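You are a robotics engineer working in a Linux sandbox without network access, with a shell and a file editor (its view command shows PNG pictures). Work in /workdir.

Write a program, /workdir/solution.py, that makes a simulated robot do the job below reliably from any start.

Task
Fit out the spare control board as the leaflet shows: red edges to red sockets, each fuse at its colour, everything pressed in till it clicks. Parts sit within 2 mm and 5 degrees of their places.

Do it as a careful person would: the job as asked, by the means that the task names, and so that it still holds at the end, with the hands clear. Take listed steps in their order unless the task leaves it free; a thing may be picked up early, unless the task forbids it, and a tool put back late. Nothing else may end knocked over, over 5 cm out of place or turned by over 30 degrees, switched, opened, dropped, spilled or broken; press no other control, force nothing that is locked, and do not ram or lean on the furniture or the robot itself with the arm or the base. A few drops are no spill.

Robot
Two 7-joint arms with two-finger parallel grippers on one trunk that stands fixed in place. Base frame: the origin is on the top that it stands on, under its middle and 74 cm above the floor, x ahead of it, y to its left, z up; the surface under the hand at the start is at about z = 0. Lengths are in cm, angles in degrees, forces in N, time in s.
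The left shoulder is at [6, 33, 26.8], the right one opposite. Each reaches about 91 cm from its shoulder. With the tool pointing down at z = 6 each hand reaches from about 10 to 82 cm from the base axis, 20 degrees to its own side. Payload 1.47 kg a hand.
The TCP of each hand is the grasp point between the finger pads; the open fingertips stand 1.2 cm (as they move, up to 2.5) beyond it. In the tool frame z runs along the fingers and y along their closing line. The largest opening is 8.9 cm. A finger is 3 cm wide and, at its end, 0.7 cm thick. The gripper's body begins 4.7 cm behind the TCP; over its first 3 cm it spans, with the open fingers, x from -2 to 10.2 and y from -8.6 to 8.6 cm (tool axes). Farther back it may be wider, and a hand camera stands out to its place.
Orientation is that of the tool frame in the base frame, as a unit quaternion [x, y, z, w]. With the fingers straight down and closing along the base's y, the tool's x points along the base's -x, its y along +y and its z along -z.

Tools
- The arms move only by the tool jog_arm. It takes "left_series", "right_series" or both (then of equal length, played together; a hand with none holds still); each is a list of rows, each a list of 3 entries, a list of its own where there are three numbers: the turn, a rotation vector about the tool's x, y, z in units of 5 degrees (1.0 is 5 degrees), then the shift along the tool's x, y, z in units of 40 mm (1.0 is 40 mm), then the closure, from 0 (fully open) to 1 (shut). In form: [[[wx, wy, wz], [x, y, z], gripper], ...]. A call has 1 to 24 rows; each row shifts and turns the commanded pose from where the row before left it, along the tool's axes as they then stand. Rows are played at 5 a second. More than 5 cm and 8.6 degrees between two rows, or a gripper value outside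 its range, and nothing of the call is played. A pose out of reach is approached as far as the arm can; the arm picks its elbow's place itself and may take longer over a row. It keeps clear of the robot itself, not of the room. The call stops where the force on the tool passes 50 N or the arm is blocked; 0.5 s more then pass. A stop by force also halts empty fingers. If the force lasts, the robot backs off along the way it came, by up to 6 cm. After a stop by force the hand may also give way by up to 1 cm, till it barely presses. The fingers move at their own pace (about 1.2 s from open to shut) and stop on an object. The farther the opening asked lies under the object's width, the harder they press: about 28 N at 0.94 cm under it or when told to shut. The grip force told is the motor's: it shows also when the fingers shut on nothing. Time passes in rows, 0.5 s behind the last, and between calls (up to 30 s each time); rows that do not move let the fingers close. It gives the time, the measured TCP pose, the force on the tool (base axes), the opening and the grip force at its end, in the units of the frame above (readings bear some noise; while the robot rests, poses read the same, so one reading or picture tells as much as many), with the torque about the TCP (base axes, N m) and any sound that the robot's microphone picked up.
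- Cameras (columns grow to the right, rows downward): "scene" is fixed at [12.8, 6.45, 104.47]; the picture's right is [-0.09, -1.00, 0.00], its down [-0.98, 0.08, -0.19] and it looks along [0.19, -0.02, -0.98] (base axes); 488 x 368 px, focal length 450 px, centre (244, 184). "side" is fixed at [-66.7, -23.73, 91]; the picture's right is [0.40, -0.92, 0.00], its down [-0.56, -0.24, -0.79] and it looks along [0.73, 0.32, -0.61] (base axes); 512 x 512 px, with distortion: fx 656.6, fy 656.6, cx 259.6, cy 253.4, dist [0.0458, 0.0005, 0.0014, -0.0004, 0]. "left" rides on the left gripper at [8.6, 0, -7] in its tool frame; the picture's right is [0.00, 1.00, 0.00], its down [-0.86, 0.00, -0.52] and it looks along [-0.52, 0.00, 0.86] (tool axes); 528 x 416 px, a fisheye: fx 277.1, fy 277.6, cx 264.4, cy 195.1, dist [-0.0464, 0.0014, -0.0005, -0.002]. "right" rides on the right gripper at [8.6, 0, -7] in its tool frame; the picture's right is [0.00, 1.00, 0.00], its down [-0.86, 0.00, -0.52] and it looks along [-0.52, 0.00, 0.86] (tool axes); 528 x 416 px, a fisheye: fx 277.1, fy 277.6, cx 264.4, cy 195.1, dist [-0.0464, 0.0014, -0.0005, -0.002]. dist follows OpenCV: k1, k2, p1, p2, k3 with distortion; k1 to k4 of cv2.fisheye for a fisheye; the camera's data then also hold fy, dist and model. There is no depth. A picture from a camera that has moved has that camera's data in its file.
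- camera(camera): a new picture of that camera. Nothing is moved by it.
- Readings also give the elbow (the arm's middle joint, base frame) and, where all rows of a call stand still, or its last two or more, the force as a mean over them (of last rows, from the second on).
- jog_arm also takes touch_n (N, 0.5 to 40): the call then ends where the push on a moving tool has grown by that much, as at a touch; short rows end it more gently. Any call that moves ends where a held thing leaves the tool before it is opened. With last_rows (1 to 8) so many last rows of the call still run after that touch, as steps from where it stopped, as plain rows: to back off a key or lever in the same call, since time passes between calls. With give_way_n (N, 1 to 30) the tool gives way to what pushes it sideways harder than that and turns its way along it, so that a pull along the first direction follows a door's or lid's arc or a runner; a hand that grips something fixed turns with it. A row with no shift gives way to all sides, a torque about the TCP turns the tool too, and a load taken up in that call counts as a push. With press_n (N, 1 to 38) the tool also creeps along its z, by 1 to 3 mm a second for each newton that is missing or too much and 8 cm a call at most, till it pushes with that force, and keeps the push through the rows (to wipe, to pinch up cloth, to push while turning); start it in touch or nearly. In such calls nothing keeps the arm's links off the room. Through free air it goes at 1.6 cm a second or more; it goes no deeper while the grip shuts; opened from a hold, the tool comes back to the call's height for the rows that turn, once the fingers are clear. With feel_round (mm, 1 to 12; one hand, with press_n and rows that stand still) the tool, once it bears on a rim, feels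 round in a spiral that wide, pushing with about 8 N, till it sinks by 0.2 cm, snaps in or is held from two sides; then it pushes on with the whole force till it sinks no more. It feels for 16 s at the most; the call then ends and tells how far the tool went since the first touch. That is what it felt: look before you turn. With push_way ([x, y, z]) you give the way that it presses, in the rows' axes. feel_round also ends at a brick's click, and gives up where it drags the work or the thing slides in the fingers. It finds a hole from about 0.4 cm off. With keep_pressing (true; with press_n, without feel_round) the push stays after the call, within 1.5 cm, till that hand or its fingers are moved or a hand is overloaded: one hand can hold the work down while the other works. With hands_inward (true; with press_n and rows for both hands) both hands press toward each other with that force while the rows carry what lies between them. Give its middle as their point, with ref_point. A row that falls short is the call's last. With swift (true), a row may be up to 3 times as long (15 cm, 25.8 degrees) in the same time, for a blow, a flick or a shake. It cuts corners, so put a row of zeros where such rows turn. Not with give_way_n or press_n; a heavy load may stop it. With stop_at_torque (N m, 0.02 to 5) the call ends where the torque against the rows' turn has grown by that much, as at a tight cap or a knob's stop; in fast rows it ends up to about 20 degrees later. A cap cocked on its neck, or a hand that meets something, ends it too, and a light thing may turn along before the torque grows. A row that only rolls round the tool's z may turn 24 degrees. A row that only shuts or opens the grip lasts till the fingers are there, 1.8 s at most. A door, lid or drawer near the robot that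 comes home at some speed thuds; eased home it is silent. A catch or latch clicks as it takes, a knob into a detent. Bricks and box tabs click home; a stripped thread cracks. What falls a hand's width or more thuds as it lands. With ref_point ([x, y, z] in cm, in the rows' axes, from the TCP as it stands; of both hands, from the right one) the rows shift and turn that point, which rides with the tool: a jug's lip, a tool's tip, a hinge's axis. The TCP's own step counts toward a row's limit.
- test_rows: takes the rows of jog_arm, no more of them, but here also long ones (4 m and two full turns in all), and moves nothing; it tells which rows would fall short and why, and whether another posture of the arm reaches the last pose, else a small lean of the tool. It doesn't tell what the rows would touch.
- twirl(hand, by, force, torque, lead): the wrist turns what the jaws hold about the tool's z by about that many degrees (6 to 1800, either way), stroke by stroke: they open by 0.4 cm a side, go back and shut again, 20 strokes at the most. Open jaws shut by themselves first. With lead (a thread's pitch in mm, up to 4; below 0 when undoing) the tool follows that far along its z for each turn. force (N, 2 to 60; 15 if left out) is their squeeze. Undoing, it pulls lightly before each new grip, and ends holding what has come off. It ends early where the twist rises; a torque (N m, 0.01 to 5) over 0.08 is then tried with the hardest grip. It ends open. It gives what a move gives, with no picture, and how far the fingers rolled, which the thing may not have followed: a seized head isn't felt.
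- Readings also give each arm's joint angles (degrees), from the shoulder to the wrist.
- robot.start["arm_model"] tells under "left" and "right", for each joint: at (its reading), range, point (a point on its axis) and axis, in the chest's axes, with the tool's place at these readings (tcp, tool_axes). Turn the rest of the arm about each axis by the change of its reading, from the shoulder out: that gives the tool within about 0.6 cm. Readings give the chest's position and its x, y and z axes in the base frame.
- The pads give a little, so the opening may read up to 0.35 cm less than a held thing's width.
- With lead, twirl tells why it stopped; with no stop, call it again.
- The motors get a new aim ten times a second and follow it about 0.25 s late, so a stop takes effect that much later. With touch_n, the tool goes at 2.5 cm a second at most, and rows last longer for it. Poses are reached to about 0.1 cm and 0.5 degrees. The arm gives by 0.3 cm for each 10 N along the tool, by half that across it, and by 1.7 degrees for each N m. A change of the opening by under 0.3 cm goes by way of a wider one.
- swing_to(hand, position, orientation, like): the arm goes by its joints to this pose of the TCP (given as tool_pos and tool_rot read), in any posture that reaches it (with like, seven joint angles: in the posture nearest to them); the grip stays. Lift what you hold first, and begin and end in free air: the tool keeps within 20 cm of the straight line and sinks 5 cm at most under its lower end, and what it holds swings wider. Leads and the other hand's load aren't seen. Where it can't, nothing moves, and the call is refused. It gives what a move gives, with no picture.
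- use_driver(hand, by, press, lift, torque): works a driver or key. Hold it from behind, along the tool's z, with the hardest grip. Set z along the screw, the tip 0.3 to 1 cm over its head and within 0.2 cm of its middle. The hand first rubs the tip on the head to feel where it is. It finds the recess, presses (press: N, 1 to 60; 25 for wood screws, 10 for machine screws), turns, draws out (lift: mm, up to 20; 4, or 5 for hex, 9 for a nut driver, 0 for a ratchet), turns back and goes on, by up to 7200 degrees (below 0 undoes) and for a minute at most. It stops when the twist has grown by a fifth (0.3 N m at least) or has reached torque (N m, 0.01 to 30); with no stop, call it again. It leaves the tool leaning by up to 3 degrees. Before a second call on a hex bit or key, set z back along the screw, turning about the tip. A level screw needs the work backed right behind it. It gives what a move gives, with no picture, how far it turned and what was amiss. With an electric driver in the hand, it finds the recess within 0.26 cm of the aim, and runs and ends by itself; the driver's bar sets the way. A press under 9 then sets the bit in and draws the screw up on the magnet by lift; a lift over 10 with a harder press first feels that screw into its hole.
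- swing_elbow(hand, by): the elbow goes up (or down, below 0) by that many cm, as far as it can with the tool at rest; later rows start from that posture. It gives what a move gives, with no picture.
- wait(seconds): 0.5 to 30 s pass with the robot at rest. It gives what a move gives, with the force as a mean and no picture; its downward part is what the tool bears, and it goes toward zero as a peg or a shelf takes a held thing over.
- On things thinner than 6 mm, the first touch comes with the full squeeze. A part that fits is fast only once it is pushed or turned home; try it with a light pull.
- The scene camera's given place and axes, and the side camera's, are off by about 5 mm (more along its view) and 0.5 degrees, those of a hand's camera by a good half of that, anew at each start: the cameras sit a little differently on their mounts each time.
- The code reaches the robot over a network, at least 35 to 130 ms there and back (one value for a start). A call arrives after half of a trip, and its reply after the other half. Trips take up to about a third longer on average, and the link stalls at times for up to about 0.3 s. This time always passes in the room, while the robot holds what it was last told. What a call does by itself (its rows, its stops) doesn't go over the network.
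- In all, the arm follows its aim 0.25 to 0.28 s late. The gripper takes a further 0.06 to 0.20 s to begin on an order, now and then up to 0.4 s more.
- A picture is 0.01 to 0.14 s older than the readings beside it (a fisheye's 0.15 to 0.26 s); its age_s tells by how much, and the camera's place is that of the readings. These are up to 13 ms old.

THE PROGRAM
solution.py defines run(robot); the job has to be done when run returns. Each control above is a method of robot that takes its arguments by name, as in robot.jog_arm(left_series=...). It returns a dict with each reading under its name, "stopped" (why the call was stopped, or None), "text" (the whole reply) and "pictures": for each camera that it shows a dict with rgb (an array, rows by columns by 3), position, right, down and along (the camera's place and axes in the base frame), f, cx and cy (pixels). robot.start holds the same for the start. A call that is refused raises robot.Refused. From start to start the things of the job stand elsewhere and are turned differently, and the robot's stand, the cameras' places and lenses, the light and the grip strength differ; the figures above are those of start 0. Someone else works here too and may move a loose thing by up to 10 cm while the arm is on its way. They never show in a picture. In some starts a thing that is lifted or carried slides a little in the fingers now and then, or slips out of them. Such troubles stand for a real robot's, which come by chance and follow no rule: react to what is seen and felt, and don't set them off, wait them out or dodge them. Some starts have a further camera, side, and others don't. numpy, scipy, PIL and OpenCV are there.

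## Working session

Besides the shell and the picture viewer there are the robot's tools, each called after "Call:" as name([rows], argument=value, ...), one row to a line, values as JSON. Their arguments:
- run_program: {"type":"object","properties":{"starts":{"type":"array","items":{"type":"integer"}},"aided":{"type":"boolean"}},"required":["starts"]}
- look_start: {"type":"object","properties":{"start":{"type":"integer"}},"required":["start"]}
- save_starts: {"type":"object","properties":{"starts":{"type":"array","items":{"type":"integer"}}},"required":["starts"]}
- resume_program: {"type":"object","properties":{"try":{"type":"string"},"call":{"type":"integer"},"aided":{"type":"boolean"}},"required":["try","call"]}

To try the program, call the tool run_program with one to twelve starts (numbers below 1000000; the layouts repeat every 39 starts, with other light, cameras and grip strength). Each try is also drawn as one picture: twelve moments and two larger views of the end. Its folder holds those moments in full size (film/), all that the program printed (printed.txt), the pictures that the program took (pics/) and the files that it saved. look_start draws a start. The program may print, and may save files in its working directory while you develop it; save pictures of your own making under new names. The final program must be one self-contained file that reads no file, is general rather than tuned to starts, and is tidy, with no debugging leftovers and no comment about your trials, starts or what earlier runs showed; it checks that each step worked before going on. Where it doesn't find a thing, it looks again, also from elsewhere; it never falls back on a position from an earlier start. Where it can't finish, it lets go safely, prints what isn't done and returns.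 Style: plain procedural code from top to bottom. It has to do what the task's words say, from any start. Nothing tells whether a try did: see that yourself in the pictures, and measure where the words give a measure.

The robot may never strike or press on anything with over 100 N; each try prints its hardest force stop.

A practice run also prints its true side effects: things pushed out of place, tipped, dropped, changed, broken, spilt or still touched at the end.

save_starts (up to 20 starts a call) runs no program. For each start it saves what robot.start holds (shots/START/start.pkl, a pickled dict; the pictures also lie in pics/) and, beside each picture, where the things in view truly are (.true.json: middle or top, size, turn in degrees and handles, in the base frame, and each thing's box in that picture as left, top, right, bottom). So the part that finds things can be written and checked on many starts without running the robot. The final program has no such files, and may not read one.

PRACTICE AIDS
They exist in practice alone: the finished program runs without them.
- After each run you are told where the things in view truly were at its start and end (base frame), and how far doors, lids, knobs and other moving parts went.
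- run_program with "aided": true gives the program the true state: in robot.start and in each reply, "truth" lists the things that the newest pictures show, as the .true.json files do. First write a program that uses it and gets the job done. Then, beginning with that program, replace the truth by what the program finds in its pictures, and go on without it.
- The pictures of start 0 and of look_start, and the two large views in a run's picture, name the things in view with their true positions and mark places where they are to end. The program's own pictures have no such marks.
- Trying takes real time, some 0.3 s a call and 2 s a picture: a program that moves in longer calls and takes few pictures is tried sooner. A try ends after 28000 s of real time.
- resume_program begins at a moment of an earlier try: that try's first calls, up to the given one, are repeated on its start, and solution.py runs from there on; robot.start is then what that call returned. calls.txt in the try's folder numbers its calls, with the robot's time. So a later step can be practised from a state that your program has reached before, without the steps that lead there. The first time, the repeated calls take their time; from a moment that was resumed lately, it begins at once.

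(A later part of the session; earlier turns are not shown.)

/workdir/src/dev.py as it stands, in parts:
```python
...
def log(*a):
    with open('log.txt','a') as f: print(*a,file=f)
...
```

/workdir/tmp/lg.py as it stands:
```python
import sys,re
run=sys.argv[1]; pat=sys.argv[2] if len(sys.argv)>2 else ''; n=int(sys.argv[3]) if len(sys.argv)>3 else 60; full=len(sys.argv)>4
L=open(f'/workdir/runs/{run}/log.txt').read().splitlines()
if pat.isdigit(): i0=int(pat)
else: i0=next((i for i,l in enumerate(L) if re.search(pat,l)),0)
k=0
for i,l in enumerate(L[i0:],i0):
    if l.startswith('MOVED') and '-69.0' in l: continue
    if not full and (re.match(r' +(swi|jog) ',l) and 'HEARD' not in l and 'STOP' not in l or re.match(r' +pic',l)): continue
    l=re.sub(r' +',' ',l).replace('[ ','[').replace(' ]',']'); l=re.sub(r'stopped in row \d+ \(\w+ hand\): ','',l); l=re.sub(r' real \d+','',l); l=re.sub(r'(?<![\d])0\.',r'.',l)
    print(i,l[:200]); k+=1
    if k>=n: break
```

```bash
cd /workdir && grep -n "STOP" runs/029_start*/log.txt | grep -v "STOP touch\|it sank\|left the tool" | cut -c1-250; grep -n "TRAVEL\|SHOVE\|MISHAP" runs/029_start*/log.txt | cut -c1-250; python tmp/lg.py 029_start1 358 62 | cut -c1-200
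```

```text
runs/029_start1/log.txt:146:     jog l t 212.2 [-3.66  2.63  6.12] lean 5 gap 1.1 F [2.1, -0.2, 0.9]  STOP stopped in row 9 (left hand): touch HEARD snap real 518
runs/029_start1/log.txt:189:     jog l t 259.4 [-1.56  2.59  5.93] lean 6 gap 1.14 F [0.9, 0.2, -1.1]  STOP stopped in row 6 (left hand): touch HEARD snap real 615
runs/029_start1/log.txt:231:     jog l t 303.0 [0.54 2.26 5.94] lean 2 gap 1.06 F [0.7, -0.1, 0.7]  STOP stopped in row 6 (left hand): touch HEARD snap real 705
runs/029_start1/log.txt:271:     jog l t 344.6 [2.64 2.71 5.96] lean 4 gap 1.09 F [-0.5, -1.1, -1.1]  STOP stopped in row 9 (left hand): touch HEARD snap real 796
runs/029_start1/log.txt:336:     jog r t 426.9 [ 6.08 -0.79  5.96] lean 0 gap 0.53 F [0.7, 0.6, -0.7]  STOP stopped in row 7 (right hand): touch  real 973
runs/029_start1/log.txt:338:     jog r t 429.4 [ 6.   -0.8   5.77] lean 0 gap 0.53 F [0.4, 0.9, 0.9]  STOP stopped in row 10 (right hand): touch  real 978
runs/029_start1/log.txt:440:     jog l t 584.0 [-24.57 -15.85   2.93] lean 25 gap 1.82 F [0.8, -0.7, 1.0]  STOP stopped in row 6 (left hand): touch  real 1264
runs/029_start1/log.txt:490:     jog r t 649.1 [ 6.08 -2.42  6.15] lean 5 gap 0.51 F [0.4, 0.1, -0.2]  STOP stopped in row 7 (right hand): touch  real 1391
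runs/029_start1/log.txt:492:     jog r t 651.5 [ 6.06 -2.44  5.82] lean 6 gap 0.51 F [0.5, 1.1, -2.6]  STOP stopped in row 10 (right hand): touch  real 1395
runs/029_start1/log.txt:557:     jog l t 729.5 [ 6.06 -4.02  6.2 ] lean 5 gap 0.51 F [0.5, -0.4, 0.2]  STOP stopped in row 5 (left hand): touch  real 1587
runs/029_start1/log.txt:559:     jog l t 732.1 [ 6.03 -3.91  5.68] lean 5 gap 0.51 F [0.9, -0.1, -0.3]  STOP stopped in row 11 (left hand): touch HEARD snap real 1593
runs/029_start1/log.txt:598:     jog l t 771.9 [6.06 2.74 5.76] lean 24 gap 1.28 F [-0.3, -0.2, -1.1]  STOP stopped in row 11 (left hand): touch HEARD snap real 1686
runs/029_start1/log.txt:638:     jog r t 823.7 [29.7  14.87  3.88] lean 5 gap 0.0 F [0.0, -0.2, 1.2]  STOP stopped in row 1 (right hand): the force on the tool passed its limit at 50 N (the readings are from after the stop)  real 1790
runs/029_start1/log.txt:684:     jog r t 878.8 [ 1.6  -3.24  6.52] lean 5 gap 0.0 F [0.2, 1.3, 0.5]  STOP stopped in row 1 (right hand): touch  real 1921
runs/029_start1/log.txt:686:     jog r t 880.9 [ 1.57 -3.39  6.19] lean 5 gap 0.0 F [-0.1, 0.4, 1.6]  STOP stopped in row 8 (right hand): touch  real 1926
runs/029_start1/log.txt:688:     jog r t 884.1 [ 1.5  -3.37  5.79] lean 5 gap 0.0 F [-0.2, -0.9, 0.9]  STOP stopped in row 12 (right hand): touch HEARD snap real 1933
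runs/029_start15/log.txt:105:     jog l t 182.6 [-38.25  11.61   3.01] lean 0 gap 2.11 F [0.4, -0.4, 0.4]  STOP stopped in row 6 (left hand): touch  real 470
runs/029_start15/log.txt:137:     jog l t 221.6 [15.64 -6.72  2.71] lean 8 gap 2.05 F [-0.1, -0.4, 1.0]  STOP stopped in row 6 (left hand): touch  real 546
runs/029_start15/log.txt:191:     jog l t 297.9 [-5.73  2.29  5.95] lean 5 gap 1.08 F [1.7, -1.8, -3.4]  STOP stopped in row 9 (left hand): touch HEARD snap real 694
runs/029_start15/log.txt:231:     jog l t 340.7 [-3.6   2.37  6.06] lean 6 gap 1.08 F [-0.4, 1.5, -1.2]  STOP stopped in row 9 (left hand): touch HEARD snap real 782
runs/029_start15/log.txt:282:     jog r t 400.5 [-1.49  2.9   6.03] lean 4 gap 1.1 F [1.0, 1.6, -0.8]  STOP stopped in row 8 (right hand): touch HEARD snap real 899
runs/029_start15/log.txt:320:     jog r t 440.3 [0.55 3.54 6.52] lean 5 gap 1.09 F [0.3, -0.4, 1.0]  STOP stopped in row 7 (right hand): touch  real 975
runs/029_start15/log.txt:322:     jog r t 442.5 [0.49 3.58 6.52] lean 5 gap 1.09 F [-0.8, -0.5, 1.6]  STOP stopped in row 9 (right hand): touch  real 978
runs/029_start15/log.txt:392:     jog l t 529.4 [2.66 1.95 5.94] lean 5 gap 1.07 F [1.4, -0.2, -2.3]  STOP stopped in row 9 (left hand): touch HEARD snap real 1146
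runs/029_start15/log.txt:437:     jog l t 579.7 [ 6.25 -3.08  5.58] lean 28 gap 1.89 F [0.5, -0.6, 1.5]  STOP stopped in row 6 (left hand): touch  real 1242
runs/029_start15/log.txt:439:     jog l t 582.0 [ 6.22 -3.1   5.18] lean 28 gap 1.89 F [0.7, -1.0, -4.5]  STOP stopped in row 9 (left hand): touch HEARD snap real 1248
runs/029_start15/log.txt:510:     jog l t 672.9 [ 5.98 -2.33  6.09] lean 0 gap 0.54 F [0.6, -0.3, -1.5]  STOP stopped in row 7 (left hand): touch  real 1427
runs/029_start15/log.txt:512:     jog l t 675.2 [ 5.99 -2.35  5.76] lean 0 gap 0.54 F [0.8, -1.4, -5.7]  STOP stopped in row 9 (left hand): touch HEARD snap real 1431
runs/029_start15/log.txt:580:     jog l t 765.5 [ 6.07 -3.98  6.19] lean 5 gap 0.52 F [0.7, -0.2, 0.4]  STOP stopped in row 5 (left hand): touch  real 1620
runs/029_start15/log.txt:582:     jog l t 767.5 [ 6.08 -3.98  5.9 ] lean 5 gap 0.52 F [1.6, -0.7, -2.7]  STOP stopped in row 8 (left hand): touch  real 1625
runs/029_start15/log.txt:626:     jog l t 814.0 [6.42 2.72 5.55] lean 0 gap 1.28 F [0.0, 0.8, 1.6]  STOP stopped in row 11 (left hand): touch  real 1728
runs/029_start15/log.txt:628:     jog l t 815.9 [6.33 2.72 5.44] lean 0 gap 1.32 F [-0.3, 1.2, 0.1]  STOP stopped in row 7 (left hand): touch HEARD snap real 1731
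runs/029_start15/log.txt:672:     jog l t 862.3 [ 1.69 -2.45  6.19] lean 25 gap 1.49 F [0.5, 0.2, 0.2]  STOP stopped in row 6 (left hand): touch  real 1834
runs/029_start15/log.txt:674:     jog l t 864.2 [ 1.68 -2.44  5.95] lean 25 gap 1.49 F [-0.5, -0.2, 0.4]  STOP stopped in row 7 (left hand): touch  real 1839
runs/029_start15/log.txt:715:     jog l t 908.5 [-3.93 -2.48  6.23] lean 5 gap 3.4 F [-0.3, 1.2, -0.5]  STOP stopped in row 5 (left hand): touch  real 1932
runs/029_start15/log.txt:717:     jog l t 910.9 [-3.93 -2.41  5.95] lean 5 gap 3.4 F [-0.3, 0.7, -0.5]  STOP stopped in row 10 (left hand): touch  real 1937
runs/029_start15/log.txt:752:     jog l t 956.8 [-1.43  2.55  6.44] lean 3 gap 4.19 F [-0.3, 0.5, 0.3]  STOP stopped in row 5 (left hand): touch  real 2036
runs/029_start15/log.txt:754:     jog l t 959.2 [-1.47  2.51  6.05] lean 3 gap 4.19 F [0.2, -0.1, -0.1]  STOP stopped in row 10 (left hand): touch HEARD snap real 2041
runs/029_start20/log.txt:198:     jog l t 286.2 [-1.46  2.65  6.1 ] lean 25 gap 1.09 F [0.0, -0.2, -0.7]  STOP stopped in row 10 (left hand): touch HEARD snap real 668
runs/029_start20/log.txt:242:     jog l t 335.8 [0.63 3.68 5.87] lean 15 gap 1.09 F [0.0, -1.5, -1.8]  STOP stopped in row 9 (left hand): touch HEARD snap real 772
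runs/029_start20/log.txt:292:     jog l t 396.9 [2.74 2.71 6.06] lean 5 gap 1.06 F [-0.8, -0.6, -0.8]  STOP stopped in row 9 (left hand): touch HEARD snap real 912
runs/029_start20/log.txt:364:     jog l t 488.2 [ 6.4  -0.75  6.14] lean 5 gap 0.52 F [-0.1, 0.6, 0.0]  STOP stopped in row 6 (left hand): touch  real 1089
runs/029_start20/log.txt:366:     jog l t 491.3 [ 6.5  -0.69  5.61] lean 5 gap 0.52 F [-0.1, 0.1, 0.5]  STOP stopped in row 12 (left hand): touch HEARD snap real 1095
runs/029_start20/log.txt:476:     jog l t 634.9 [ 6.02 -2.35  6.36] lean 15 gap 0.5 F [0.2, -0.5, -0.4]  STOP stopped in row 6 (left hand): touch  real 1371
runs/029_start20/log.txt:478:     jog l t 637.1 [ 6.07 -2.33  6.05] lean 15 gap 0.5 F [-0.7, -1.2, -0.8]  STOP stopped in row 8 (left hand): touch  real 1375
runs/029_start20/log.txt:537:     jog r t 713.7 [ 5.96 -3.99  6.1 ] lean 5 gap 0.54 F [1.1, 0.1, 0.5]  STOP stopped in row 8 (right hand): touch  real 1543
runs/029_start20/log.txt:539:     jog r t 716.2 [ 5.91 -3.96  5.87] lean 5 gap 0.54 F [0.1, 0.5, -0.4]  STOP stopped in row 10 (right hand): touch  real 1549
runs/029_start20/log.txt:584:     jog r t 767.7 [6.21 2.72 5.37] lean 0 gap 1.28 F [0.1, 0.7, -0.1]  STOP stopped in row 7 (right hand): touch HEARD snap real 1669
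runs/029_start20/log.txt:627:     jog r t 812.7 [ 1.73 -3.14  5.99] lean 3 gap 1.51 F [-0.7, -0.8, -0.3]  STOP stopped in row 7 (right hand): touch  real 1771
runs/029_start20/log.txt:629:     jog r t 815.0 [ 1.74 -3.18  5.8 ] lean 3 gap 1.51 F [0.2, 0.3, -2.0]  STOP stopped in row 9 (right hand): touch  real 1776
runs/029_start20/log.txt:664:     jog r t 855.8 [-3.87 -2.54  6.22] lean 5 gap 3.41 F [1.0, 0.2, 0.6]  STOP stopped in row 7 (right hand): touch  real 1873
runs/029_start20/log.txt:666:     jog r t 859.1 [-3.89 -2.53  5.95] lean 5 gap 3.41 F [0.6, -1.0, -0.4]  STOP stopped in row 13 (right hand): touch  real 1880
runs/029_start20/log.txt:704:     jog l t 909.2 [-1.02  2.48  5.9 ] lean 14 gap 4.18 F [-0.3, -1.3, -2.5]  STOP stopped in row 10 (left hand): touch HEARD snap real 1984
runs/029_start22/log.txt:106:     swi r t 193.2 [ 35.04 -13.81  91.04] lean 92 gap 0.0 F [-0.2, -2.0, 0.6] dq 17 STOP stopped (right hand): the arm was blocked  real 467
runs/029_start22/log.txt:224:     jog l t 351.6 [-3.61  2.19  6.12] lean 14 gap 1.09 F [1.6, -0.4, -2.5]  STOP stopped in row 9 (left hand): touch HEARD snap real 800
runs/029_start22/log.txt:260:     jog l t 388.4 [-1.53  3.45  5.99] lean 7 gap 1.09 F [-0.3, 0.2, 2.0]  STOP stopped in row 6 (left hand): touch HEARD snap real 872
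runs/029_start22/log.txt:301:     jog l t 433.6 [0.53 2.9  5.98] lean 5 gap 1.1 F [0.0, 0.1, -0.9]  STOP stopped in row 9 (left hand): touch HEARD snap real 952
runs/029_start22/log.txt:386:     jog l t 530.6 [-18.89 -13.     2.92] lean 13 gap 1.89 F [-0.1, 0.1, 0.8]  STOP stopped in row 6 (left hand): touch  real 1152
runs/029_start22/log.txt:440:     jog r t 601.3 [ 5.87 -0.82  5.91] lean 1 gap 0.5 F [-0.1, 0.6, -1.5]  STOP stopped in row 9 (right hand): touch  real 1282
runs/029_start22/log.txt:442:     jog r t 603.6 [ 5.79 -0.79  5.72] lean 1 gap 0.5 F [0.1, 0.7, -0.4]  STOP stopped in row 9 (right hand): touch  real 1286
runs/029_start22/log.txt:508:     jog r t 689.0 [ 5.98 -2.38  6.11] lean 5 gap 0.53 F [1.1, -0.1, 0.4]  STOP stopped in row 7 (right hand): touch  real 1472
runs/029_start22/log.txt:510:     jog r t 691.3 [ 5.9  -2.39  5.9 ] lean 5 gap 0.53 F [-0.1, 0.7, -0.6]  STOP stopped in row 9 (right hand): touch  real 1477
runs/029_start22/log.txt:568:     jog l t 767.3 [ 6.37 -4.03  6.21] lean 5 gap 0.53 F [0.2, -0.3, 1.6]  STOP stopped in row 6 (left hand): touch  real 1647
runs/029_start22/log.txt:570:     jog l t 769.4 [ 6.38 -3.97  5.87] lean 5 gap 0.53 F [0.1, -0.2, -2.4]  STOP stopped in row 8 (left hand): touch  real 1651
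runs/029_start22/log.txt:621:     jog r t 825.2 [6.24 1.84 5.44] lean 5 gap 2.28 F [1.5, 0.0, 0.6]  STOP stopped in row 6 (right hand): touch HEARD snap real 1781
runs/029_start22/log.txt:664:     jog r t 870.5 [ 1.67 -1.86  5.89] lean 0 gap 1.47 F [-0.2, -0.8, 0.2]  STOP stopped in row 6 (right hand): touch  real 1892
runs/029_start22/log.txt:666:     jog r t 873.3 [ 1.64 -1.9   5.55] lean 0 gap 1.47 F [0.4, 0.5, 0.7]  STOP stopped in row 12 (right hand): touch  real 1897
runs/029_start22/log.txt:699:     jog l t 918.4 [-15.97 -17.23   4.13] lean 15 gap 3.0 F [-0.2, -0.4, -0.2]  STOP stopped in row 6 (left hand): touch  real 1984
runs/029_start22/log.txt:729:     jog l t 951.5 [-3.92 -2.4   6.15] lean 5 gap 3.41 F [0.8, -0.1, 0.5]  STOP stopped in row 7 (left hand): touch  real 2053
runs/029_start22/log.txt:731:     jog l t 953.6 [-3.94 -2.4   6.14] lean 5 gap 3.41 F [-0.3, -0.3, 2.0]  STOP stopped in row 8 (left hand): touch  real 2057
runs/029_start22/log.txt:769:     jog l t 1001.4 [-1.68  2.47  6.07] lean 5 gap 4.21 F [-1.6, -1.2, -0.7]  STOP stopped in row 9 (left hand): touch HEARD snap real 2151
runs/029_start23/log.txt:115:     jog l t 189.8 [-5.6   2.1   5.73] lean 6 gap 1.12 F [-0.4, -0.3, 0.5]  STOP stopped in row 9 (left hand): touch HEARD snap real 472
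runs/029_start23/log.txt:154:     jog l t 231.7 [-3.55  3.31  6.05] lean 15 gap 1.09 F [0.1, -0.7, -1.3]  STOP stopped in row 9 (left hand): touch HEARD snap real 562
runs/029_start23/log.txt:197:     jog r t 279.1 [-1.45  2.09  6.06] lean 14 gap 1.07 F [-2.1, 0.3, -1.0]  STOP stopped in row 10 (right hand): touch HEARD snap real 656
runs/029_start23/log.txt:246:     jog r t 329.4 [0.64 2.87 6.31] lean 5 gap 1.07 F [-0.9, 0.4, 0.6]  STOP stopped in row 8 (right hand): touch  real 764
runs/029_start23/log.txt:248:     jog r t 331.3 [0.69 2.81 6.2 ] lean 5 gap 1.07 F [0.1, 0.2, 0.0]  STOP stopped in row 7 (right hand): touch HEARD snap real 768
runs/029_start23/log.txt:301:     jog l t 395.9 [2.77 2.77 6.04] lean 3 gap 1.06 F [0.2, -0.4, 0.3]  STOP stopped in row 9 (left hand): touch HEARD snap real 900
runs/029_start23/log.txt:372:     jog l t 486.7 [ 6.44 -0.74  6.11] lean 0 gap 0.51 F [-0.1, 0.4, -0.3]  STOP stopped in row 5 (left hand): touch  real 1066
runs/029_start23/log.txt:374:     jog l t 488.9 [ 6.47 -0.74  5.73] lean 0 gap 0.51 F [0.7, -0.3, -1.7]  STOP stopped in row 8 (left hand): touch  real 1070
runs/029_start23/log.txt:446:     jog l t 579.5 [ 6.24 -2.45  6.22] lean 5 gap 0.48 F [-0.2, -0.2, 0.4]  STOP stopped in row 6 (left hand): touch  real 1240
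runs/029_start23/log.txt:448:     jog l t 581.6 [ 6.24 -2.35  5.87] lean 5 gap 0.48 F [0.4, 1.3, -5.2]  STOP stopped in row 9 (left hand): touch HEARD snap real 1243
runs/029_start23/log.txt:510:     jog r t 660.3 [ 6.15 -4.11  6.1 ] lean 5 gap 0.53 F [-0.3, -0.6, 0.8]  STOP stopped in row 8 (right hand): touch  real 1411
runs/029_start23/log.txt:512:     jog r t 662.4 [ 6.17 -4.1   6.06] lean 5 gap 0.53 F [-0.9, -1.5, 0.6]  STOP stopped in row 8 (right hand): touch  real 1416
runs/029_start23/log.txt:559:     jog r t 712.2 [5.94 2.63 6.16] lean 5 gap 1.28 F [0.0, 0.1, 1.2]  STOP stopped in row 8 (right hand): touch  real 1524
runs/029_start23/log.txt:561:     jog r t 714.9 [5.99 2.66 5.53] lean 5 gap 1.28 F [0.0, -0.1, 0.9]  STOP stopped in row 11 (right hand): touch HEARD snap real 1530
runs/029_start23/log.txt:614:     jog l t 773.2 [ 1.77 -3.13  6.08] lean 4 gap 1.49 F [-1.0, -1.8, -0.7]  STOP stopped in row 5 (left hand): touch  real 1656
runs/029_start23/log.txt:616:     jog l t 774.9 [ 1.76 -3.11  5.92] lean 4 gap 1.49 F [0.8, -0.9, -2.5]  STOP stopped in row 6 (left hand): touch  real 1659
runs/029_start23/log.txt:651:     swi l t 828.5 [ 42.02 -29.35  82.67] lean 74 gap 0.02 F [0.7, -0.2, 0.1] dq 46 STOP stopped (left hand): the force on the tool passed its limit at 50 N (the readings are from after the stop)  real 1777
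runs/029_start25/log.txt:127:     swi l t 220.5 [ 27.64 -26.69  86.91] lean 90 gap 0.0 F [0.7, 0.6, -1.1] dq 15 STOP stopped (right hand): the arm was blocked  real 548
runs/029_start25/log.txt:188:     swi l t 314.5 [ 43.68 -34.53  77.83] lean 78 gap 0.0 F [-3.9, 0.0, -3.0] dq 5 STOP stopped (right hand): the arm was blocked  real 759
runs/029_start25/log.txt:304:     jog r t 473.1 [-5.7   1.48  5.67] lean 15 gap 1.12 F [2.0, 0.8, 0.9]  STOP stopped in row 8 (right hand): touch HEARD snap real 1079
runs/029_start25/log.txt:509:     jog l t 737.2 [-18.83  -4.88   3.69] lean 26 gap 1.4 F [-0.2, 0.0, 0.8]  STOP stopped in row 6 (left hand): touch  real 1611
runs/029_start25/log.txt:537:     jog l t 767.0 [0.56 2.24 6.12] lean 16 gap 1.09 F [0.8, 0.1, -1.0]  STOP stopped in row 9 (left hand): touch HEARD snap real 1675
< truncated lines 94-214 >
...    jog l t 188.3 [-5.6   2.72  6.3 ] lean 5 gap 1.08 F [-0.5, 0.7, 2.1]  STOP stopped in row 6 (left hand): touch  real 495
runs/029_start8/log.txt:156:     jog l t 234.2 [-3.6   2.52  6.09] lean 25 gap 1.08 F [-0.8, 0.3, 0.5]  STOP stopped in row 5 (left hand): touch HEARD snap real 598
runs/029_start8/log.txt:202:     jog l t 286.0 [-1.5   1.83  5.91] lean 2 gap 1.06 F [0.9, 2.0, -0.8]  STOP stopped in row 9 (left hand): touch HEARD snap real 703
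runs/029_start8/log.txt:249:     jog r t 341.5 [0.57 2.61 6.12] lean 25 gap 1.1 F [0.8, 0.7, 0.7]  STOP stopped in row 8 (right hand): touch HEARD snap real 820
runs/029_start8/log.txt:297:     jog l t 398.6 [2.66 2.79 6.  ] lean 5 gap 1.1 F [-2.4, -1.5, -1.3]  STOP stopped in row 10 (left hand): touch HEARD snap real 933
runs/029_start8/log.txt:364:     jog l t 489.4 [ 6.56 -0.81  5.97] lean 0 gap 0.52 F [0.4, -1.1, 0.3]  STOP stopped in row 7 (left hand): touch  real 1109
runs/029_start8/log.txt:366:     jog l t 491.5 [ 6.59 -0.83  5.71] lean 0 gap 0.52 F [0.7, -1.3, -2.7]  STOP stopped in row 8 (left hand): touch  real 1113
runs/029_start8/log.txt:368:     jog l t 494.2 [ 6.61 -0.79  5.5 ] lean 0 gap 0.52 F [0.3, 0.8, 0.7]  STOP stopped in row 9 (left hand): touch HEARD snap real 1117
runs/029_start8/log.txt:416:     jog r t 555.6 [26.74 13.98  3.01] lean 36 gap 1.82 F [-1.4, -0.4, 0.5]  STOP stopped in row 5 (right hand): touch  real 1225
runs/029_start8/log.txt:470:     jog l t 624.7 [ 6.43 -2.38  6.09] lean 3 gap 0.53 F [0.1, -0.4, 0.2]  STOP stopped in row 6 (left hand): touch  real 1356
runs/029_start8/log.txt:472:     jog l t 626.9 [ 6.49 -2.37  5.79] lean 3 gap 0.53 F [-0.4, -0.9, -3.0]  STOP stopped in row 8 (left hand): touch  real 1360
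runs/029_start8/log.txt:474:     jog l t 629.4 [ 6.54 -2.39  5.58] lean 3 gap 0.53 F [-0.7, 0.0, 0.1]  STOP stopped in row 9 (left hand): touch HEARD snap real 1364
runs/029_start8/log.txt:502:     jog r t 663.9 [23.11  5.37  3.9 ] lean 0 gap 2.67 F [-0.7, -0.4, 0.6]  STOP stopped in row 5 (right hand): touch  real 1437
runs/029_start8/log.txt:535:     jog r t 706.6 [35.32 15.27  2.61] lean 2 gap 1.83 F [0.3, -0.6, 0.0]  STOP stopped in row 6 (right hand): touch  real 1533
runs/029_start8/log.txt:593:     jog l t 778.9 [ 5.86 -4.02  6.12] lean 6 gap 0.55 F [1.0, 0.4, 0.5]  STOP stopped in row 6 (left hand): touch  real 1709
runs/029_start8/log.txt:595:     jog l t 781.2 [ 5.86 -4.01  5.77] lean 6 gap 0.55 F [1.5, -1.0, -2.5]  STOP stopped in row 9 (left hand): touch  real 1714
runs/029_start8/log.txt:597:     jog l t 783.7 [ 5.85 -4.01  5.59] lean 6 gap 0.55 F [-0.1, 1.4, 0.2]  STOP stopped in row 9 (left hand): touch HEARD snap real 1718
runs/029_start8/log.txt:638:     jog l t 829.5 [6.13 2.69 5.38] lean 0 gap 1.27 F [-0.5, -0.6, -0.3]  STOP stopped in row 12 (left hand): touch HEARD snap real 1829
runs/029_start8/log.txt:680:     jog l t 872.7 [ 1.66 -1.75  5.77] lean 0 gap 1.48 F [1.5, 0.1, -1.1]  STOP stopped in row 6 (left hand): touch  real 1930
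runs/029_start8/log.txt:682:     jog l t 875.0 [ 1.66 -1.71  5.58] lean 0 gap 1.48 F [1.1, 0.4, -1.3]  STOP stopped in row 9 (left hand): touch  real 1936
runs/029_start8/log.txt:745:     jog r t 952.1 [-3.96 -2.43  6.26] lean 5 gap 3.39 F [0.2, -0.4, -0.4]  STOP stopped in row 6 (right hand): touch  real 2096
runs/029_start8/log.txt:747:     jog r t 955.1 [-3.96 -2.44  6.03] lean 5 gap 3.39 F [0.1, -0.2, -0.1]  STOP stopped in row 12 (right hand): touch  real 2103
runs/029_start8/log.txt:788:     jog l t 1016.2 [-1.5  2.5  6. ] lean 1 gap 4.13 F [-0.2, -1.0, 0.1]  STOP stopped in row 9 (left hand): touch HEARD snap real 2219
runs/029_start1/log.txt:360:SHOVE blue fuse [ 26.55 -10.6    0.25] up [-0.    0.98  0.18] [err 7,2,-2 tilt 80/90] ('right', np.float64(-1.7), array([ 27.83, -14.53,   1.44]), array([-0.51,  7.52, -0.  ]), array([42.03]))
runs/029_start1/log.txt:901:  TRAVEL right refused  [ 86. -30.  37. 135.  19.  71. -83.] [20.81  3.47  1.73] [ 56. -19.   2. 159.  -5.  54. -15.] [5.16 6.06 4.1 ]
runs/029_start1/log.txt:902:  TRAVEL right refused  [ 86. -30.  37. 135.  19.  71. -83.] [20.81  3.47  1.73] [ 39. -20.  20. 159.   2.  54. -21.] [5.16 6.1  4.1 ]
runs/029_start1/log.txt:903:  TRAVEL right refused  [ 86. -30.  37. 135.  19.  71. -83.] [20.81  3.47  1.73] [ 72. -19. -14. 159. -11.  55. -10.] [5.16 5.92 4.1 ]
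runs/029_start1/log.txt:904:  TRAVEL right refused  [ 86. -30.  37. 135.  19.  71. -83.] [20.81  3.47  1.73] [ 31. -21.  29. 159.   6.  54. -25.] [5.16 6.1  4.1 ]
runs/029_start1/log.txt:905:  TRAVEL right refused  [ 86. -30.  37. 135.  19.  71. -83.] [20.81  3.47  1.73] [ 61. -18.  -7. 159.  -0.  54.   8.] [5.01 6.09 4.1 ]
runs/029_start15/log.txt:130:  TRAVEL right refused  [ -8. -15.  -0. 125.   0.  70.  90.] [20.79  8.05  4.09] [ 98.  -2.  -1. 136. -53.  78.  11.] [15.89 33.78 -1.55]
runs/029_start22/log.txt:107:  TRAVEL right stopped  [  65.  -33.   18.   79.    1.   40. -108.] [20.8   3.54  2.42] [ 15. -35.   0. 130.   0.  85. -90.] [20.8   3.71  4.09]
runs/029_start23/log.txt:652:  TRAVEL left stopped  [ 60. -45.  20.  79.  42.  71.   1.] [20.81 51.87  1.16] [ 84. -31.  41. 134.  21.  72. -94.] [20.81 46.96  2.94]
runs/029_start23/log.txt:685:  TRAVEL right refused  [-102.   29. -136.  131.   21.   72.  -77.] [20.81  4.41  1.14] [67. 66. -6. 32. -2. 52. 15.] [16.7   7.16  4.1 ]
runs/029_start23/log.txt:777:  TRAVEL right refused  [  31.   -7.    5.  131.   18.   84. -153.] [16.66  8.12  4.09] [  87.  -36.   35.  138.   21.   73. -126.] [20.81  2.67  1.95]
runs/029_start23/log.txt:804:  TRAVEL left astray  [ -94.  -38.  -12.   83. -144.  151.   -3.] [20.81 46.4   2.26] [  59.  -47.   55.  132.   37.   82. -105.] [20.81 45.43  2.47]
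runs/029_start23/log.txt:810:  TRAVEL left astray  [ 99. -31.  60. 116. -61. 118. -87.] [20.81 53.81  4.06] [ 84. -31.  40. 134.  20.  72. -89.] [20.81 45.43  2.39]
runs/029_start23/log.txt:814:  TRAVEL left astray  [ 36.  28. 169.  95. -84.  95. -16.] [20.81 50.01  4.08] [ 61. -17. -21. 155. -27.  50. -50.] [ 4.44 18.42  4.1 ]
runs/029_start25/log.txt:78:  TRAVEL right astray  [148. -25.  27.  82. -39.  94. 168.] [20.8   6.38  4.08] [ 87.  13.  -9. 126.  20.  30. 130.] [ 5.94 11.93  4.1 ]
runs/029_start25/log.txt:128:  TRAVEL left stopped  [  65.  -51.   22.   87.   14.   50. -131.] [20.8  40.01  2.84] [  76.  -46.   45.  151.   33.   69. -130.] [15.74 42.47  1.76]
runs/029_start25/log.txt:189:  TRAVEL left stopped  [ 93. -31.  33.  89.  -8.  43. 102.] [20.8  43.5   1.39] [106.  -6.  35. 129. -23.  74. 133.] [16.68 48.2   3.18]
runs/029_start25/log.txt:327:  TRAVEL right stopped zone [ 60.  15.   2. 116.  -7.  50. -69.] [ 3.31 14.67  4.1 ] [ 60.  16.   2. 117.  -7.  49. -69.] [ 2.73 14.76  4.1 ]
runs/029_start32/log.txt:498:  TRAVEL right refused zone [149.  89. -82.  78.  34. 111. 112.] [3.93 6.34 2.69] [ 82.  16.   0. 118. -22.  63. -39.] [ 3.56 12.31  0.78]
runs/029_start32/log.txt:499:  TRAVEL right refused zone [149.  89. -82.  78.  34. 111. 112.] [3.93 6.34 2.69] [101.  17. -19. 118. -16.  62. -44.] [3.56 9.81 0.78]
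runs/029_start32/log.txt:500:  TRAVEL right refused zone [149.  89. -82.  78.  34. 111. 112.] [3.93 6.34 2.69] [ 75.  17.   8. 118. -24.  64. -38.] [ 3.56 13.27  0.78]
runs/029_start32/log.txt:501:  TRAVEL right refused zone [149.  89. -82.  78.  34. 111. 112.] [3.93 6.34 2.69] [ 65.  17.  19. 117. -27.  65. -35.] [ 3.56 14.69  0.78]
runs/029_start6/log.txt:496:  TRAVEL right refused  [ 43.  16.  42. 141.  -3.   9. -28.] [3.43 9.74 3.73] [  61.   19.   28.  129.  -25.   18. -161.] [5.   7.92 1.06]
358 PLAN blue fuse [26.55 -10.6 .25] up [-. .98 .18] [err 7,2,-2 tilt 80/90] None
359 SHOVE blue fuse [26.55 -10.6 .25] up [-. .98 .18] [err 7,2,-2 tilt 80/90] ('right', np.float64(-1.7), array([27.83, -14.53, 1.44]), array([-.51, 7.52, -.]), array([42.03]))
384  identify at [27.2 -5.8 .67] [3.5 . . . . . . 2.1 .] blue fuse [27.01 -5.92 .25] up [-.03 1. .06] [err 3,-3,-2 tilt 86/90] sh .89 fi .73 hue .94 lead .00 g 524 GOOD
385  refit blue fuse [27. -5.92 .22] up [-. 1. .01] [err 2,-3,-5 tilt 90/90] moved [. . .02 3.66 -.26 .34] sh .90 fi .73 hue .94 lead .00 g 523 GOOD
386 PLAN blue fuse [27. -5.92 .22] up [-. 1. .01] [err 2,-3,-5 tilt 90/90] down left cost 15.77 grip 0,2 bite .16 tip [-1.17 .84 .91] lean 44 -> 43 to [-21.51 -15.64 .23]
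396  refit blue fuse [26.89 -5.91 .21] up [-. 1. -.] [err -9,-3,-6 tilt 90/90] moved [.09 .07 -. .43 .24 -.35] sh .57 fi .41 hue .20 lead .00 g 297 bad
414  identify at [27.2 -5.8 .67] [3.5 . . . . . . 2.2 .] blue fuse [26.97 -5.9 .28] up [-.04 1. .05] [err -2,-2,1 tilt 87/90] sh .93 fi .75 hue .94 lead .00 g 806 GOOD
415  refit blue fuse [26.96 -5.9 .25] up [-.01 1. .01] [err -3,-1,-2 tilt 89/90] moved [. . -. 2.72 -1.05 .46] sh .93 fi .75 hue .94 lead .00 g 810 GOOD
416 PLAN blue fuse [26.96 -5.9 .25] up [-.01 1. .01] [err -3,-1,-2 tilt 89/90] down left cost 14.41 grip 0,2 bite .15 tip [-1.37 .47 .91] lean -25 -> -25 to [-24.88 -16.7 .23]
424  refit blue fuse [27. -5.95 .2] up [.01 1. -.01] [err 2,-6,-7 tilt 90/90] moved [-.07 . -.03 1.25 -.19 .24] sh .88 fi .80 hue .94 lead .00 g 294 GOOD
427  refit blue fuse [27.02 -5.94 .22] up [.01 1. -.] [err 4,-5,-6 tilt 90/90] moved [. -.02 .01 -.11 -.34 -.55] sh .90 fi .79 hue .94 lead .00 g 282 GOOD
429  at grasp tool off [.03 .05 -.08 -.16 .28 -.18]
437  held change [.04 . .02 .15 .13 -.16] slid .00 sh .84 fi .66 hue .95 lead .00 g 410 GOOD was [err 15,3,0 tilt 90/90] now [err 12,3,-4 tilt 90/90]
439  jog l t 584.0 [-24.57 -15.85 2.93] lean 25 gap 1.82 F [.8, -.7, 1.0] STOP touch
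442 PLAN blue fuse [-24.9 -15.8 .21] up [. 1. .] [err 3,4,-158 tilt 90/90] HAND left cost 4.69 grip 1,0 bite .32 tip [. -.06 -.54] lean 0 | right cost 1.04 grip 1,1 bite .46 tip [.26 . 1.45] lean -5 m
448  refit blue fuse [-24.94 -15.77 .23] up [. 1. .] [err 7,0,-6 tilt 90/90] moved [.05 .01 .02 .05 .15 -.32] sh .97 fi .87 hue .94 lead .00 g 433 GOOD
451  refit blue fuse [-24.93 -15.77 .22] up [-. 1. -.01] [err 8,0,-7 tilt 91/90] moved [-. -.01 -. .49 .48 -.06] sh .96 fi .87 hue .94 lead .00 g 411 GOOD
453  at grasp tool off [.01 -.02 -.03 .33 -.16 -.24]
459  held change [-.05 -.02 -.03 .17 1.45 -.26] slid .00 sh .83 fi .79 hue .12 lead .00 g 1117 bad was [err 4,6,1 tilt 39/39] now [err 6,5,6 tilt 41/39]
465  meeting blue fuse [14.39 -.44 9.92] up [-.07 .66 .75] [err -2,5,5 tilt 41/39] moved [.06 .06 -.01 .48 -.52 -.13] sh .80 fi .63 hue .95 lead .00 g 163 GOOD
468  meeting blue fuse [14.43 -.44 9.93] up [-.07 .66 .75] [err 2,5,5 tilt 41/39] moved [-.03 -.02 . -.02 -.03 .22] sh .91 fi .78 hue .95 lead .00 g 208 GOOD
470  at grasp tool off [. -.06 .01 .21 -.04 -.01]
480  held change [.01 -. .11 .03 .04 -.07] slid .06 sh .41 fi .15 hue .83 lead .00 g 10 bad was [err -6,-3,6 tilt 0/3] now [err -6,-3,-5 tilt 0/3]
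481  over seat: tool off [-.01 -.01 2.77 .02 .04 -.01] board seen [-.02 -.01 .01 .02 -.01 .03]
484  held change [.01 -.01 .07 -.03 .39 -.16] slid .03 sh .48 fi .11 hue .95 lead .00 g 13 bad was [err -4,-2,8 tilt 0/3] now [err -4,-1,1 tilt 0/3]
485  over seat: tool off [.05 . 1.08 .04 .06 .02] board seen [-. .02 .02 .02 . .01]
488  at grasp tool off [-.01 -.04 .78 .09 .03 -.04]
489  jog r t 649.1 [6.08 -2.42 6.15] lean 5 gap .51 F [.4, .1, -.2] STOP touch
490  pushed tool off [-.1 -.01 .46 .13 .13 -.04]
491  jog r t 651.5 [6.06 -2.44 5.82] lean 6 gap .51 F [.5, 1.1, -2.6] STOP touch
492  pushed tool off [-.12 -.03 .13 .22 .35 -.]
493  jog r t 654.0 [6.02 -2.42 5.66] lean 5 gap .51 F [-2.0, -5.3, 11.0] HEARD snap
494  pushed tool off [-.16 -.01 -.03 .24 .09 -.04]
498 SEATED? blue fuse [6.15 -2.44 2.66] up [.01 -.02 1.] [err 9,2,8 tilt 1/1] sh .75 fi .41 hue .95 lead .00 g 54 GOOD
499  off seat .06 .00 1.1
508  identify at [19.2 -11.4 .68] [3.4 . 2.7 . .1 . . . 2.7] yellow fuse [18.81 -11.46 .21] up [. 1. .03] [err 11,0,-7 tilt 88/90] sh .88 fi .78 hue .94 lead .00 g 393 GOOD
509  refit yellow fuse [18.81 -11.47 .22] up [. 1. .] [err 11,-1,-6 tilt 90/90] moved [-.01 .01 .04 1.83 .2 .21] sh .88 fi .77 hue .94 lead .00 g 394 GOOD
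510 PLAN yellow fuse [18.81 -11.47 .22] up [. 1. .] [err 11,-1,-6 tilt 90/90] HAND right cost 7.26 grip 1,0 bite .16 tip [. .11 -.72] lean 5 | left cost 1.18 grip 1,1 bite .46 tip [-.05 . 1.44] lean 5
515  refit yellow fuse [18.81 -11.44 .22] up [. 1. .] [err 11,1,-6 tilt 90/90] moved [.02 -.02 . -. .02 -.11] sh .92 fi .84 hue .94 lead .00 g 126 GOOD
518  refit yellow fuse [18.83 -11.42 .23] up [-. 1. .] [err 13,3,-5 tilt 90/90] moved [-.01 -.03 .01 -.18 .17 .6] sh .83 fi .76 hue .94 lead .00 g 111 GOOD
520  at grasp tool off [-.12 -.04 -.11 .07 .2 -.45]
527  held change [.01 .01 .02 .23 .03 -.29] slid .00 sh .90 fi .82 hue .94 lead .00 g 560 GOOD was [err -11,-2,3 tilt 52/52] now [err -11,-4,1 tilt 52/52]
533  meeting yellow fuse [-2.52 -10.9 11.81] up [.38 .68 .63] [err -1,-5,3 tilt 51/52] moved [-.07 -.05 . .77 -1.06 -.46] sh .85 fi .67 hue .95 lead .00 g 227 GOOD
536  meeting yellow fuse [-2.51 -10.9 11.81] up [.38 .69 .61] [err 0,-5,3 tilt 52/52] moved [-.02 -.02 .01 -.95 1.09 .55] sh .84 fi .64 hue .95 lead .00 g 167 GOOD
538  at grasp tool off [.05 .02 -.03 .28 .07 -.15]
548  held change [-.01 -.01 .05 -.09 -1.89 .04] slid .07 sh .65 fi .33 hue .95 lead .00 g 38 GOOD was [err 2,-5,12 tilt 0/0] now [err 5,-4,7 tilt 2/0]
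549  over seat: tool off [.04 -.03 2.86 -.09 -.21 -.27] board seen [.01 .04 -.01 .06 -. -.02]
552  held change [-.01 -. .11 -.05 .97 .08] slid .05 sh .58 fi .35 hue .95 lead .00 g 25 GOOD was [err 4,-1,12 tilt 0/0] now [err 3,-1,1 tilt 1/0]
553  over seat: tool off [-.02 .06 1.15 .02 .27 -.] board seen [-.01 .01 -.01 .05 -.01 .01]
555  at grasp tool off [.01 -.01 .74 -.05 .24 -.03]
556  jog l t 729.5 [6.06 -4.02 6.2] lean 5 gap .51 F [.5, -.4, .2] STOP touch
557  pushed tool off [-.04 -.01 .54 -.08 -.12 -.03]
558  jog l t 732.1 [6.03 -3.91 5.68] lean 5 gap .51 F [.9, -.1, -.3] STOP touch HEARD snap
559  pushed tool off [-.08 .1 .02 -.08 -.12 -.03]
563 SEATED? yellow fuse [6.19 -4.01 2.66] up [.03 .02 1.] [err -1,0,8 tilt 2/1] sh .89 fi .72 hue .95 lead .00 g 139 GOOD
564  off seat .02 .00 2.0
571  identify at [14. -19.4 .68] [6.7 . 1. 4.6 . . . . 1.5] terminal block [14.05 -19.31 1.08] up [. -.01 1.] [err 3,-8,0 tilt 1/0] sh .94 fi .73 hue .94 lead .00 g 1212 GOOD
572  refit terminal block [14.05 -19.31 1.09] up [-. -.01 1.] [err 3,-8,0 tilt 0/0] moved [. -.01 . -.26 .01 -.01] sh .94 fi .72 hue .94 lead .00 g 1210 GOOD
573 PLAN terminal block [14.05 -19.31 1.09] up [-. -.01 1.] [err 3,-8,0 tilt 0/0] FIT left cost 1.82 grip 1,1 bite .77 tip [.79 . 1.86] lean -25 -> -25 to [6.3 2.7 1.57]
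578  refit terminal block [14.06 -19.28 1.1] up [. -. 1.] [err 4,-5,2 tilt 0/0] moved [. -.03 .02 .1 .44 -.29] sh .94 fi .77 hue .95 lead .00 g 428 GOOD
581  refit terminal block [14.04 -19.26 1.09] up [-. . 1.] [err 2,-3,1 tilt 0/0] moved [.03 -. -.01 -.28 -.13 .05] sh .95 fi .84 hue .94 lead .00 g 689 GOOD
583  at grasp tool off [-.01 -.02 -.04 .23 .03 .08]
```

```bash
cd /workdir && python tmp/lg.py 029_start22 92 16 f | cut -c1-150; echo; python tmp/lg.py 029_start25 70 10 f | cut -c1-150; python tmp/lg.py 029_start25 116 12 f | cut -c1-150; echo; python tmp/lg.py 029_start1 633 8 f | cut -c1-170; cat > tmp/hi.py <<'EOF'
import sys,re,glob
for d in sorted(glob.glob('/workdir/runs/02[6-9]_start*')+glob.glob('/workdir/runs/03*_start*')):
    zs=[float(m[1].split()[2]) for m in re.finditer(r'swi \w t [\d.]+ \[(.*?)\]',open(d+'/log.txt').read())]
    if max(zs)>50: print(d.split('/')[-1],len(zs),sum(z>50 for z in zs),max(zs))
EOF
python tmp/hi.py
```

```text
92  swi r t 169.7 [-17.56 16.46 11.18] lean 15 gap .0 F [-.4, -.2, 1.0] dq 1
93  pic 24 right
94  identify at [-18.4 15.4 .71] [5.3 2.2 . . .3 1.1 .4 . .] axis driver [-18.11 15.15 1.1] up [.01 .01 1.] [err 2,-4,0 tilt 1/0] sh .93 fi .76 hue .9
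95  refit axis driver [-18.12 15.15 1.09] up [. . 1.] [err 2,-3,-2 tilt 0/0] moved [.02 -.01 -.01 -.65 -.64 -.39] sh .93 fi .77 hue .93 lead .61 g 687
96  swi r t 176.0 [-16.88 .17 55.22] lean 58 gap .0 F [.6, .2, -.6] dq 0
97  swi r t 178.2 [14.35 -9.29 93.66] lean 103 gap .0 F [-.4, -.7, -.1] dq 1
98  swi r t 180.6 [43.5 -19.63 100.05] lean 121 gap .0 F [.4, -.6, -.6] dq 1
99  swi r t 182.2 [72.82 -15.74 98.61] lean 133 gap .0 F [-.4, .5, -.4] dq 2
100  swi r t 183.9 [59.36 -36.79 62.99] lean 68 gap .0 F [.2, -.2, -.2] dq 1
101  swi r t 185.7 [52.91 -19.83 25.63] lean 0 gap .0 F [.6, .4, -.6] dq 1
102  pic 25 right
103  swi r t 190.3 [54.94 -31.78 68.25] lean 62 gap .0 F [-.2, .3, .0] dq 0
104  swi r t 191.8 [74.06 -5.84 105.32] lean 124 gap .0 F [-.5, -.3, 1.1] dq 1
105  swi r t 193.2 [35.04 -13.81 91.04] lean 92 gap .0 F [-.2, -2.0, .6] dq 17 STOP stopped (right hand): the arm was blocked
106  TRAVEL right stopped [65. -33. 18. 79. 1. 40. -108.] [20.8 3.54 2.42] [15. -35. . 130. . 85. -90.] [20.8 3.71 4.09]
107  jog r t 195.0 [34.87 -13.95 93.89] lean 92 gap .0 F [-.3, -1.3, .1]

70  swi r t 132.9 [13. -12.2 92.62] lean 86 gap .0 F [-.2, -.4, .8] dq 3
71  swi r t 135.1 [27.43 -10.68 83.4] lean 63 gap .0 F [.0, .5, .2] dq 2
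72  swi r t 136.6 [39.43 1.38 74.64] lean 42 gap .0 F [-.4, -.3, -.1] dq 7
73  swi r t 138.9 [40.72 -23.26 54.44] lean 44 gap .0 F [.5, .0, -.2] dq 4
74  swi r t 140.5 [41.57 -21.49 19.63] lean 31 gap .0 F [.2, .5, 1.0] dq 2
75  pic 20 right
76  swi r t 144.4 [59.55 -17.04 68.53] lean 55 gap .0 F [-.3, -.1, .0] dq 62
77  TRAVEL right astray [148. -25. 27. 82. -39. 94. 168.] [20.8 6.38 4.08] [87. 13. -9. 126. 20. 30. 130.] [5.94 11.93 4.1]
78  swi r t 146.6 [47.62 -15.72 97.42] lean 94 gap .0 F [.0, .1, .9] dq 4
79  swi r t 147.7 [26.21 -15.19 94.11] lean 85 gap .0 F [-.4, .6, .5] dq 6
116  swi r t 201.4 [-25.68 8.63 11.6] lean 0 gap .0 F [.8, .4, .7] dq 1
117  pic 28 right
118  identify at [-26.4 8.2 1.27] [4.6 3. . . . .9 .4 . .] axis driver [-26.41 8.24 1.68] up [-.01 .03 1.] [err 2,5,1 tilt 2/0] sh .87 fi .65 hue .94 
119  refit axis driver [-26.4 8.24 1.66] up [-. . 1.] [err 3,5,-1 tilt 0/0] moved [-.02 -.04 -.02 -1.55 .87 -.12] sh .87 fi .65 hue .94 lead .55 g 242
120  swi r t 207.5 [-8.6 24.57 31.86] lean 6 gap .0 F [.7, -.4, .0] dq 1
121  swi r t 209.5 [17.53 25.91 33.87] lean 0 gap .0 F [.7, -.2, .9] dq 0
122  swi l t 212.5 [-43.59 -45.51 40.33] lean 22 gap .0 F [.8, .2, -.8] dq 2
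123  swi l t 214.8 [-41.38 -12.54 55.08] lean 43 gap .0 F [.1, -.1, .0] dq 2
124  swi l t 217.1 [-14.05 5.62 69.91] lean 64 gap .0 F [.1, .0, .0] dq 2
125  swi l t 219.3 [15.55 -6.2 82.9] lean 84 gap .0 F [-.6, -.1, -.2] dq 2
126  swi l t 220.5 [27.64 -26.69 86.91] lean 90 gap .0 F [.7, .6, -1.1] dq 15 STOP stopped (right hand): the arm was blocked
127  TRAVEL left stopped [65. -51. 22. 87. 14. 50. -131.] [20.8 40.01 2.84] [76. -46. 45. 151. 33. 69. -130.] [15.74 42.47 1.76]

633  pic 108 right
634  refit radio module [29.53 14.69 .69] up [-. . 1.] [err 4,1,2 tilt 0/0] moved [.01 -.02 .01 .03 .04 -.09] sh .88 fi .62 hue .74 lead .67 g 265 GOOD
635  jog r t 822.2 [29.73 14.93 3.69] lean 5 gap 2.26 F [-.1, .0, .1]
636  at grasp tool off [-.11 -.05 -.06 -.17 .14 .1]
637  jog r t 823.7 [29.7 14.87 3.88] lean 5 gap .0 F [.0, -.2, 1.2] STOP the force on the tool passed its limit at 50 N (the readings are from after the stop)
638  jog r t 824.9 [29.67 14.85 3.92] lean 5 gap 2.18 F [.3, .8, 1.7]
639  jog r t 827.6 [29.57 14.95 8.96] lean 5 gap 2.18 F [.8, .2, .2]
640  jog r t 828.8 [29.58 14.95 8.95] lean 5 gap .0 F [.5, .3, -.2]
027_start4 127 8 81.68
028_start1 360 7 109.64
028_start16 174 1 50.15
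028_start17 157 1 67.03
028_start25 480 46 110.72
028_start4 194 3 82.47
028_start6 195 13 107.01
028_start8 228 2 53.1
029_start1 348 27 110.63
029_start20 181 1 50.9
029_start22 206 9 105.32
029_start23 316 41 102.77
029_start25 345 24 97.42
029_start32 179 8 105.02
029_start6 199 7 89.06
```

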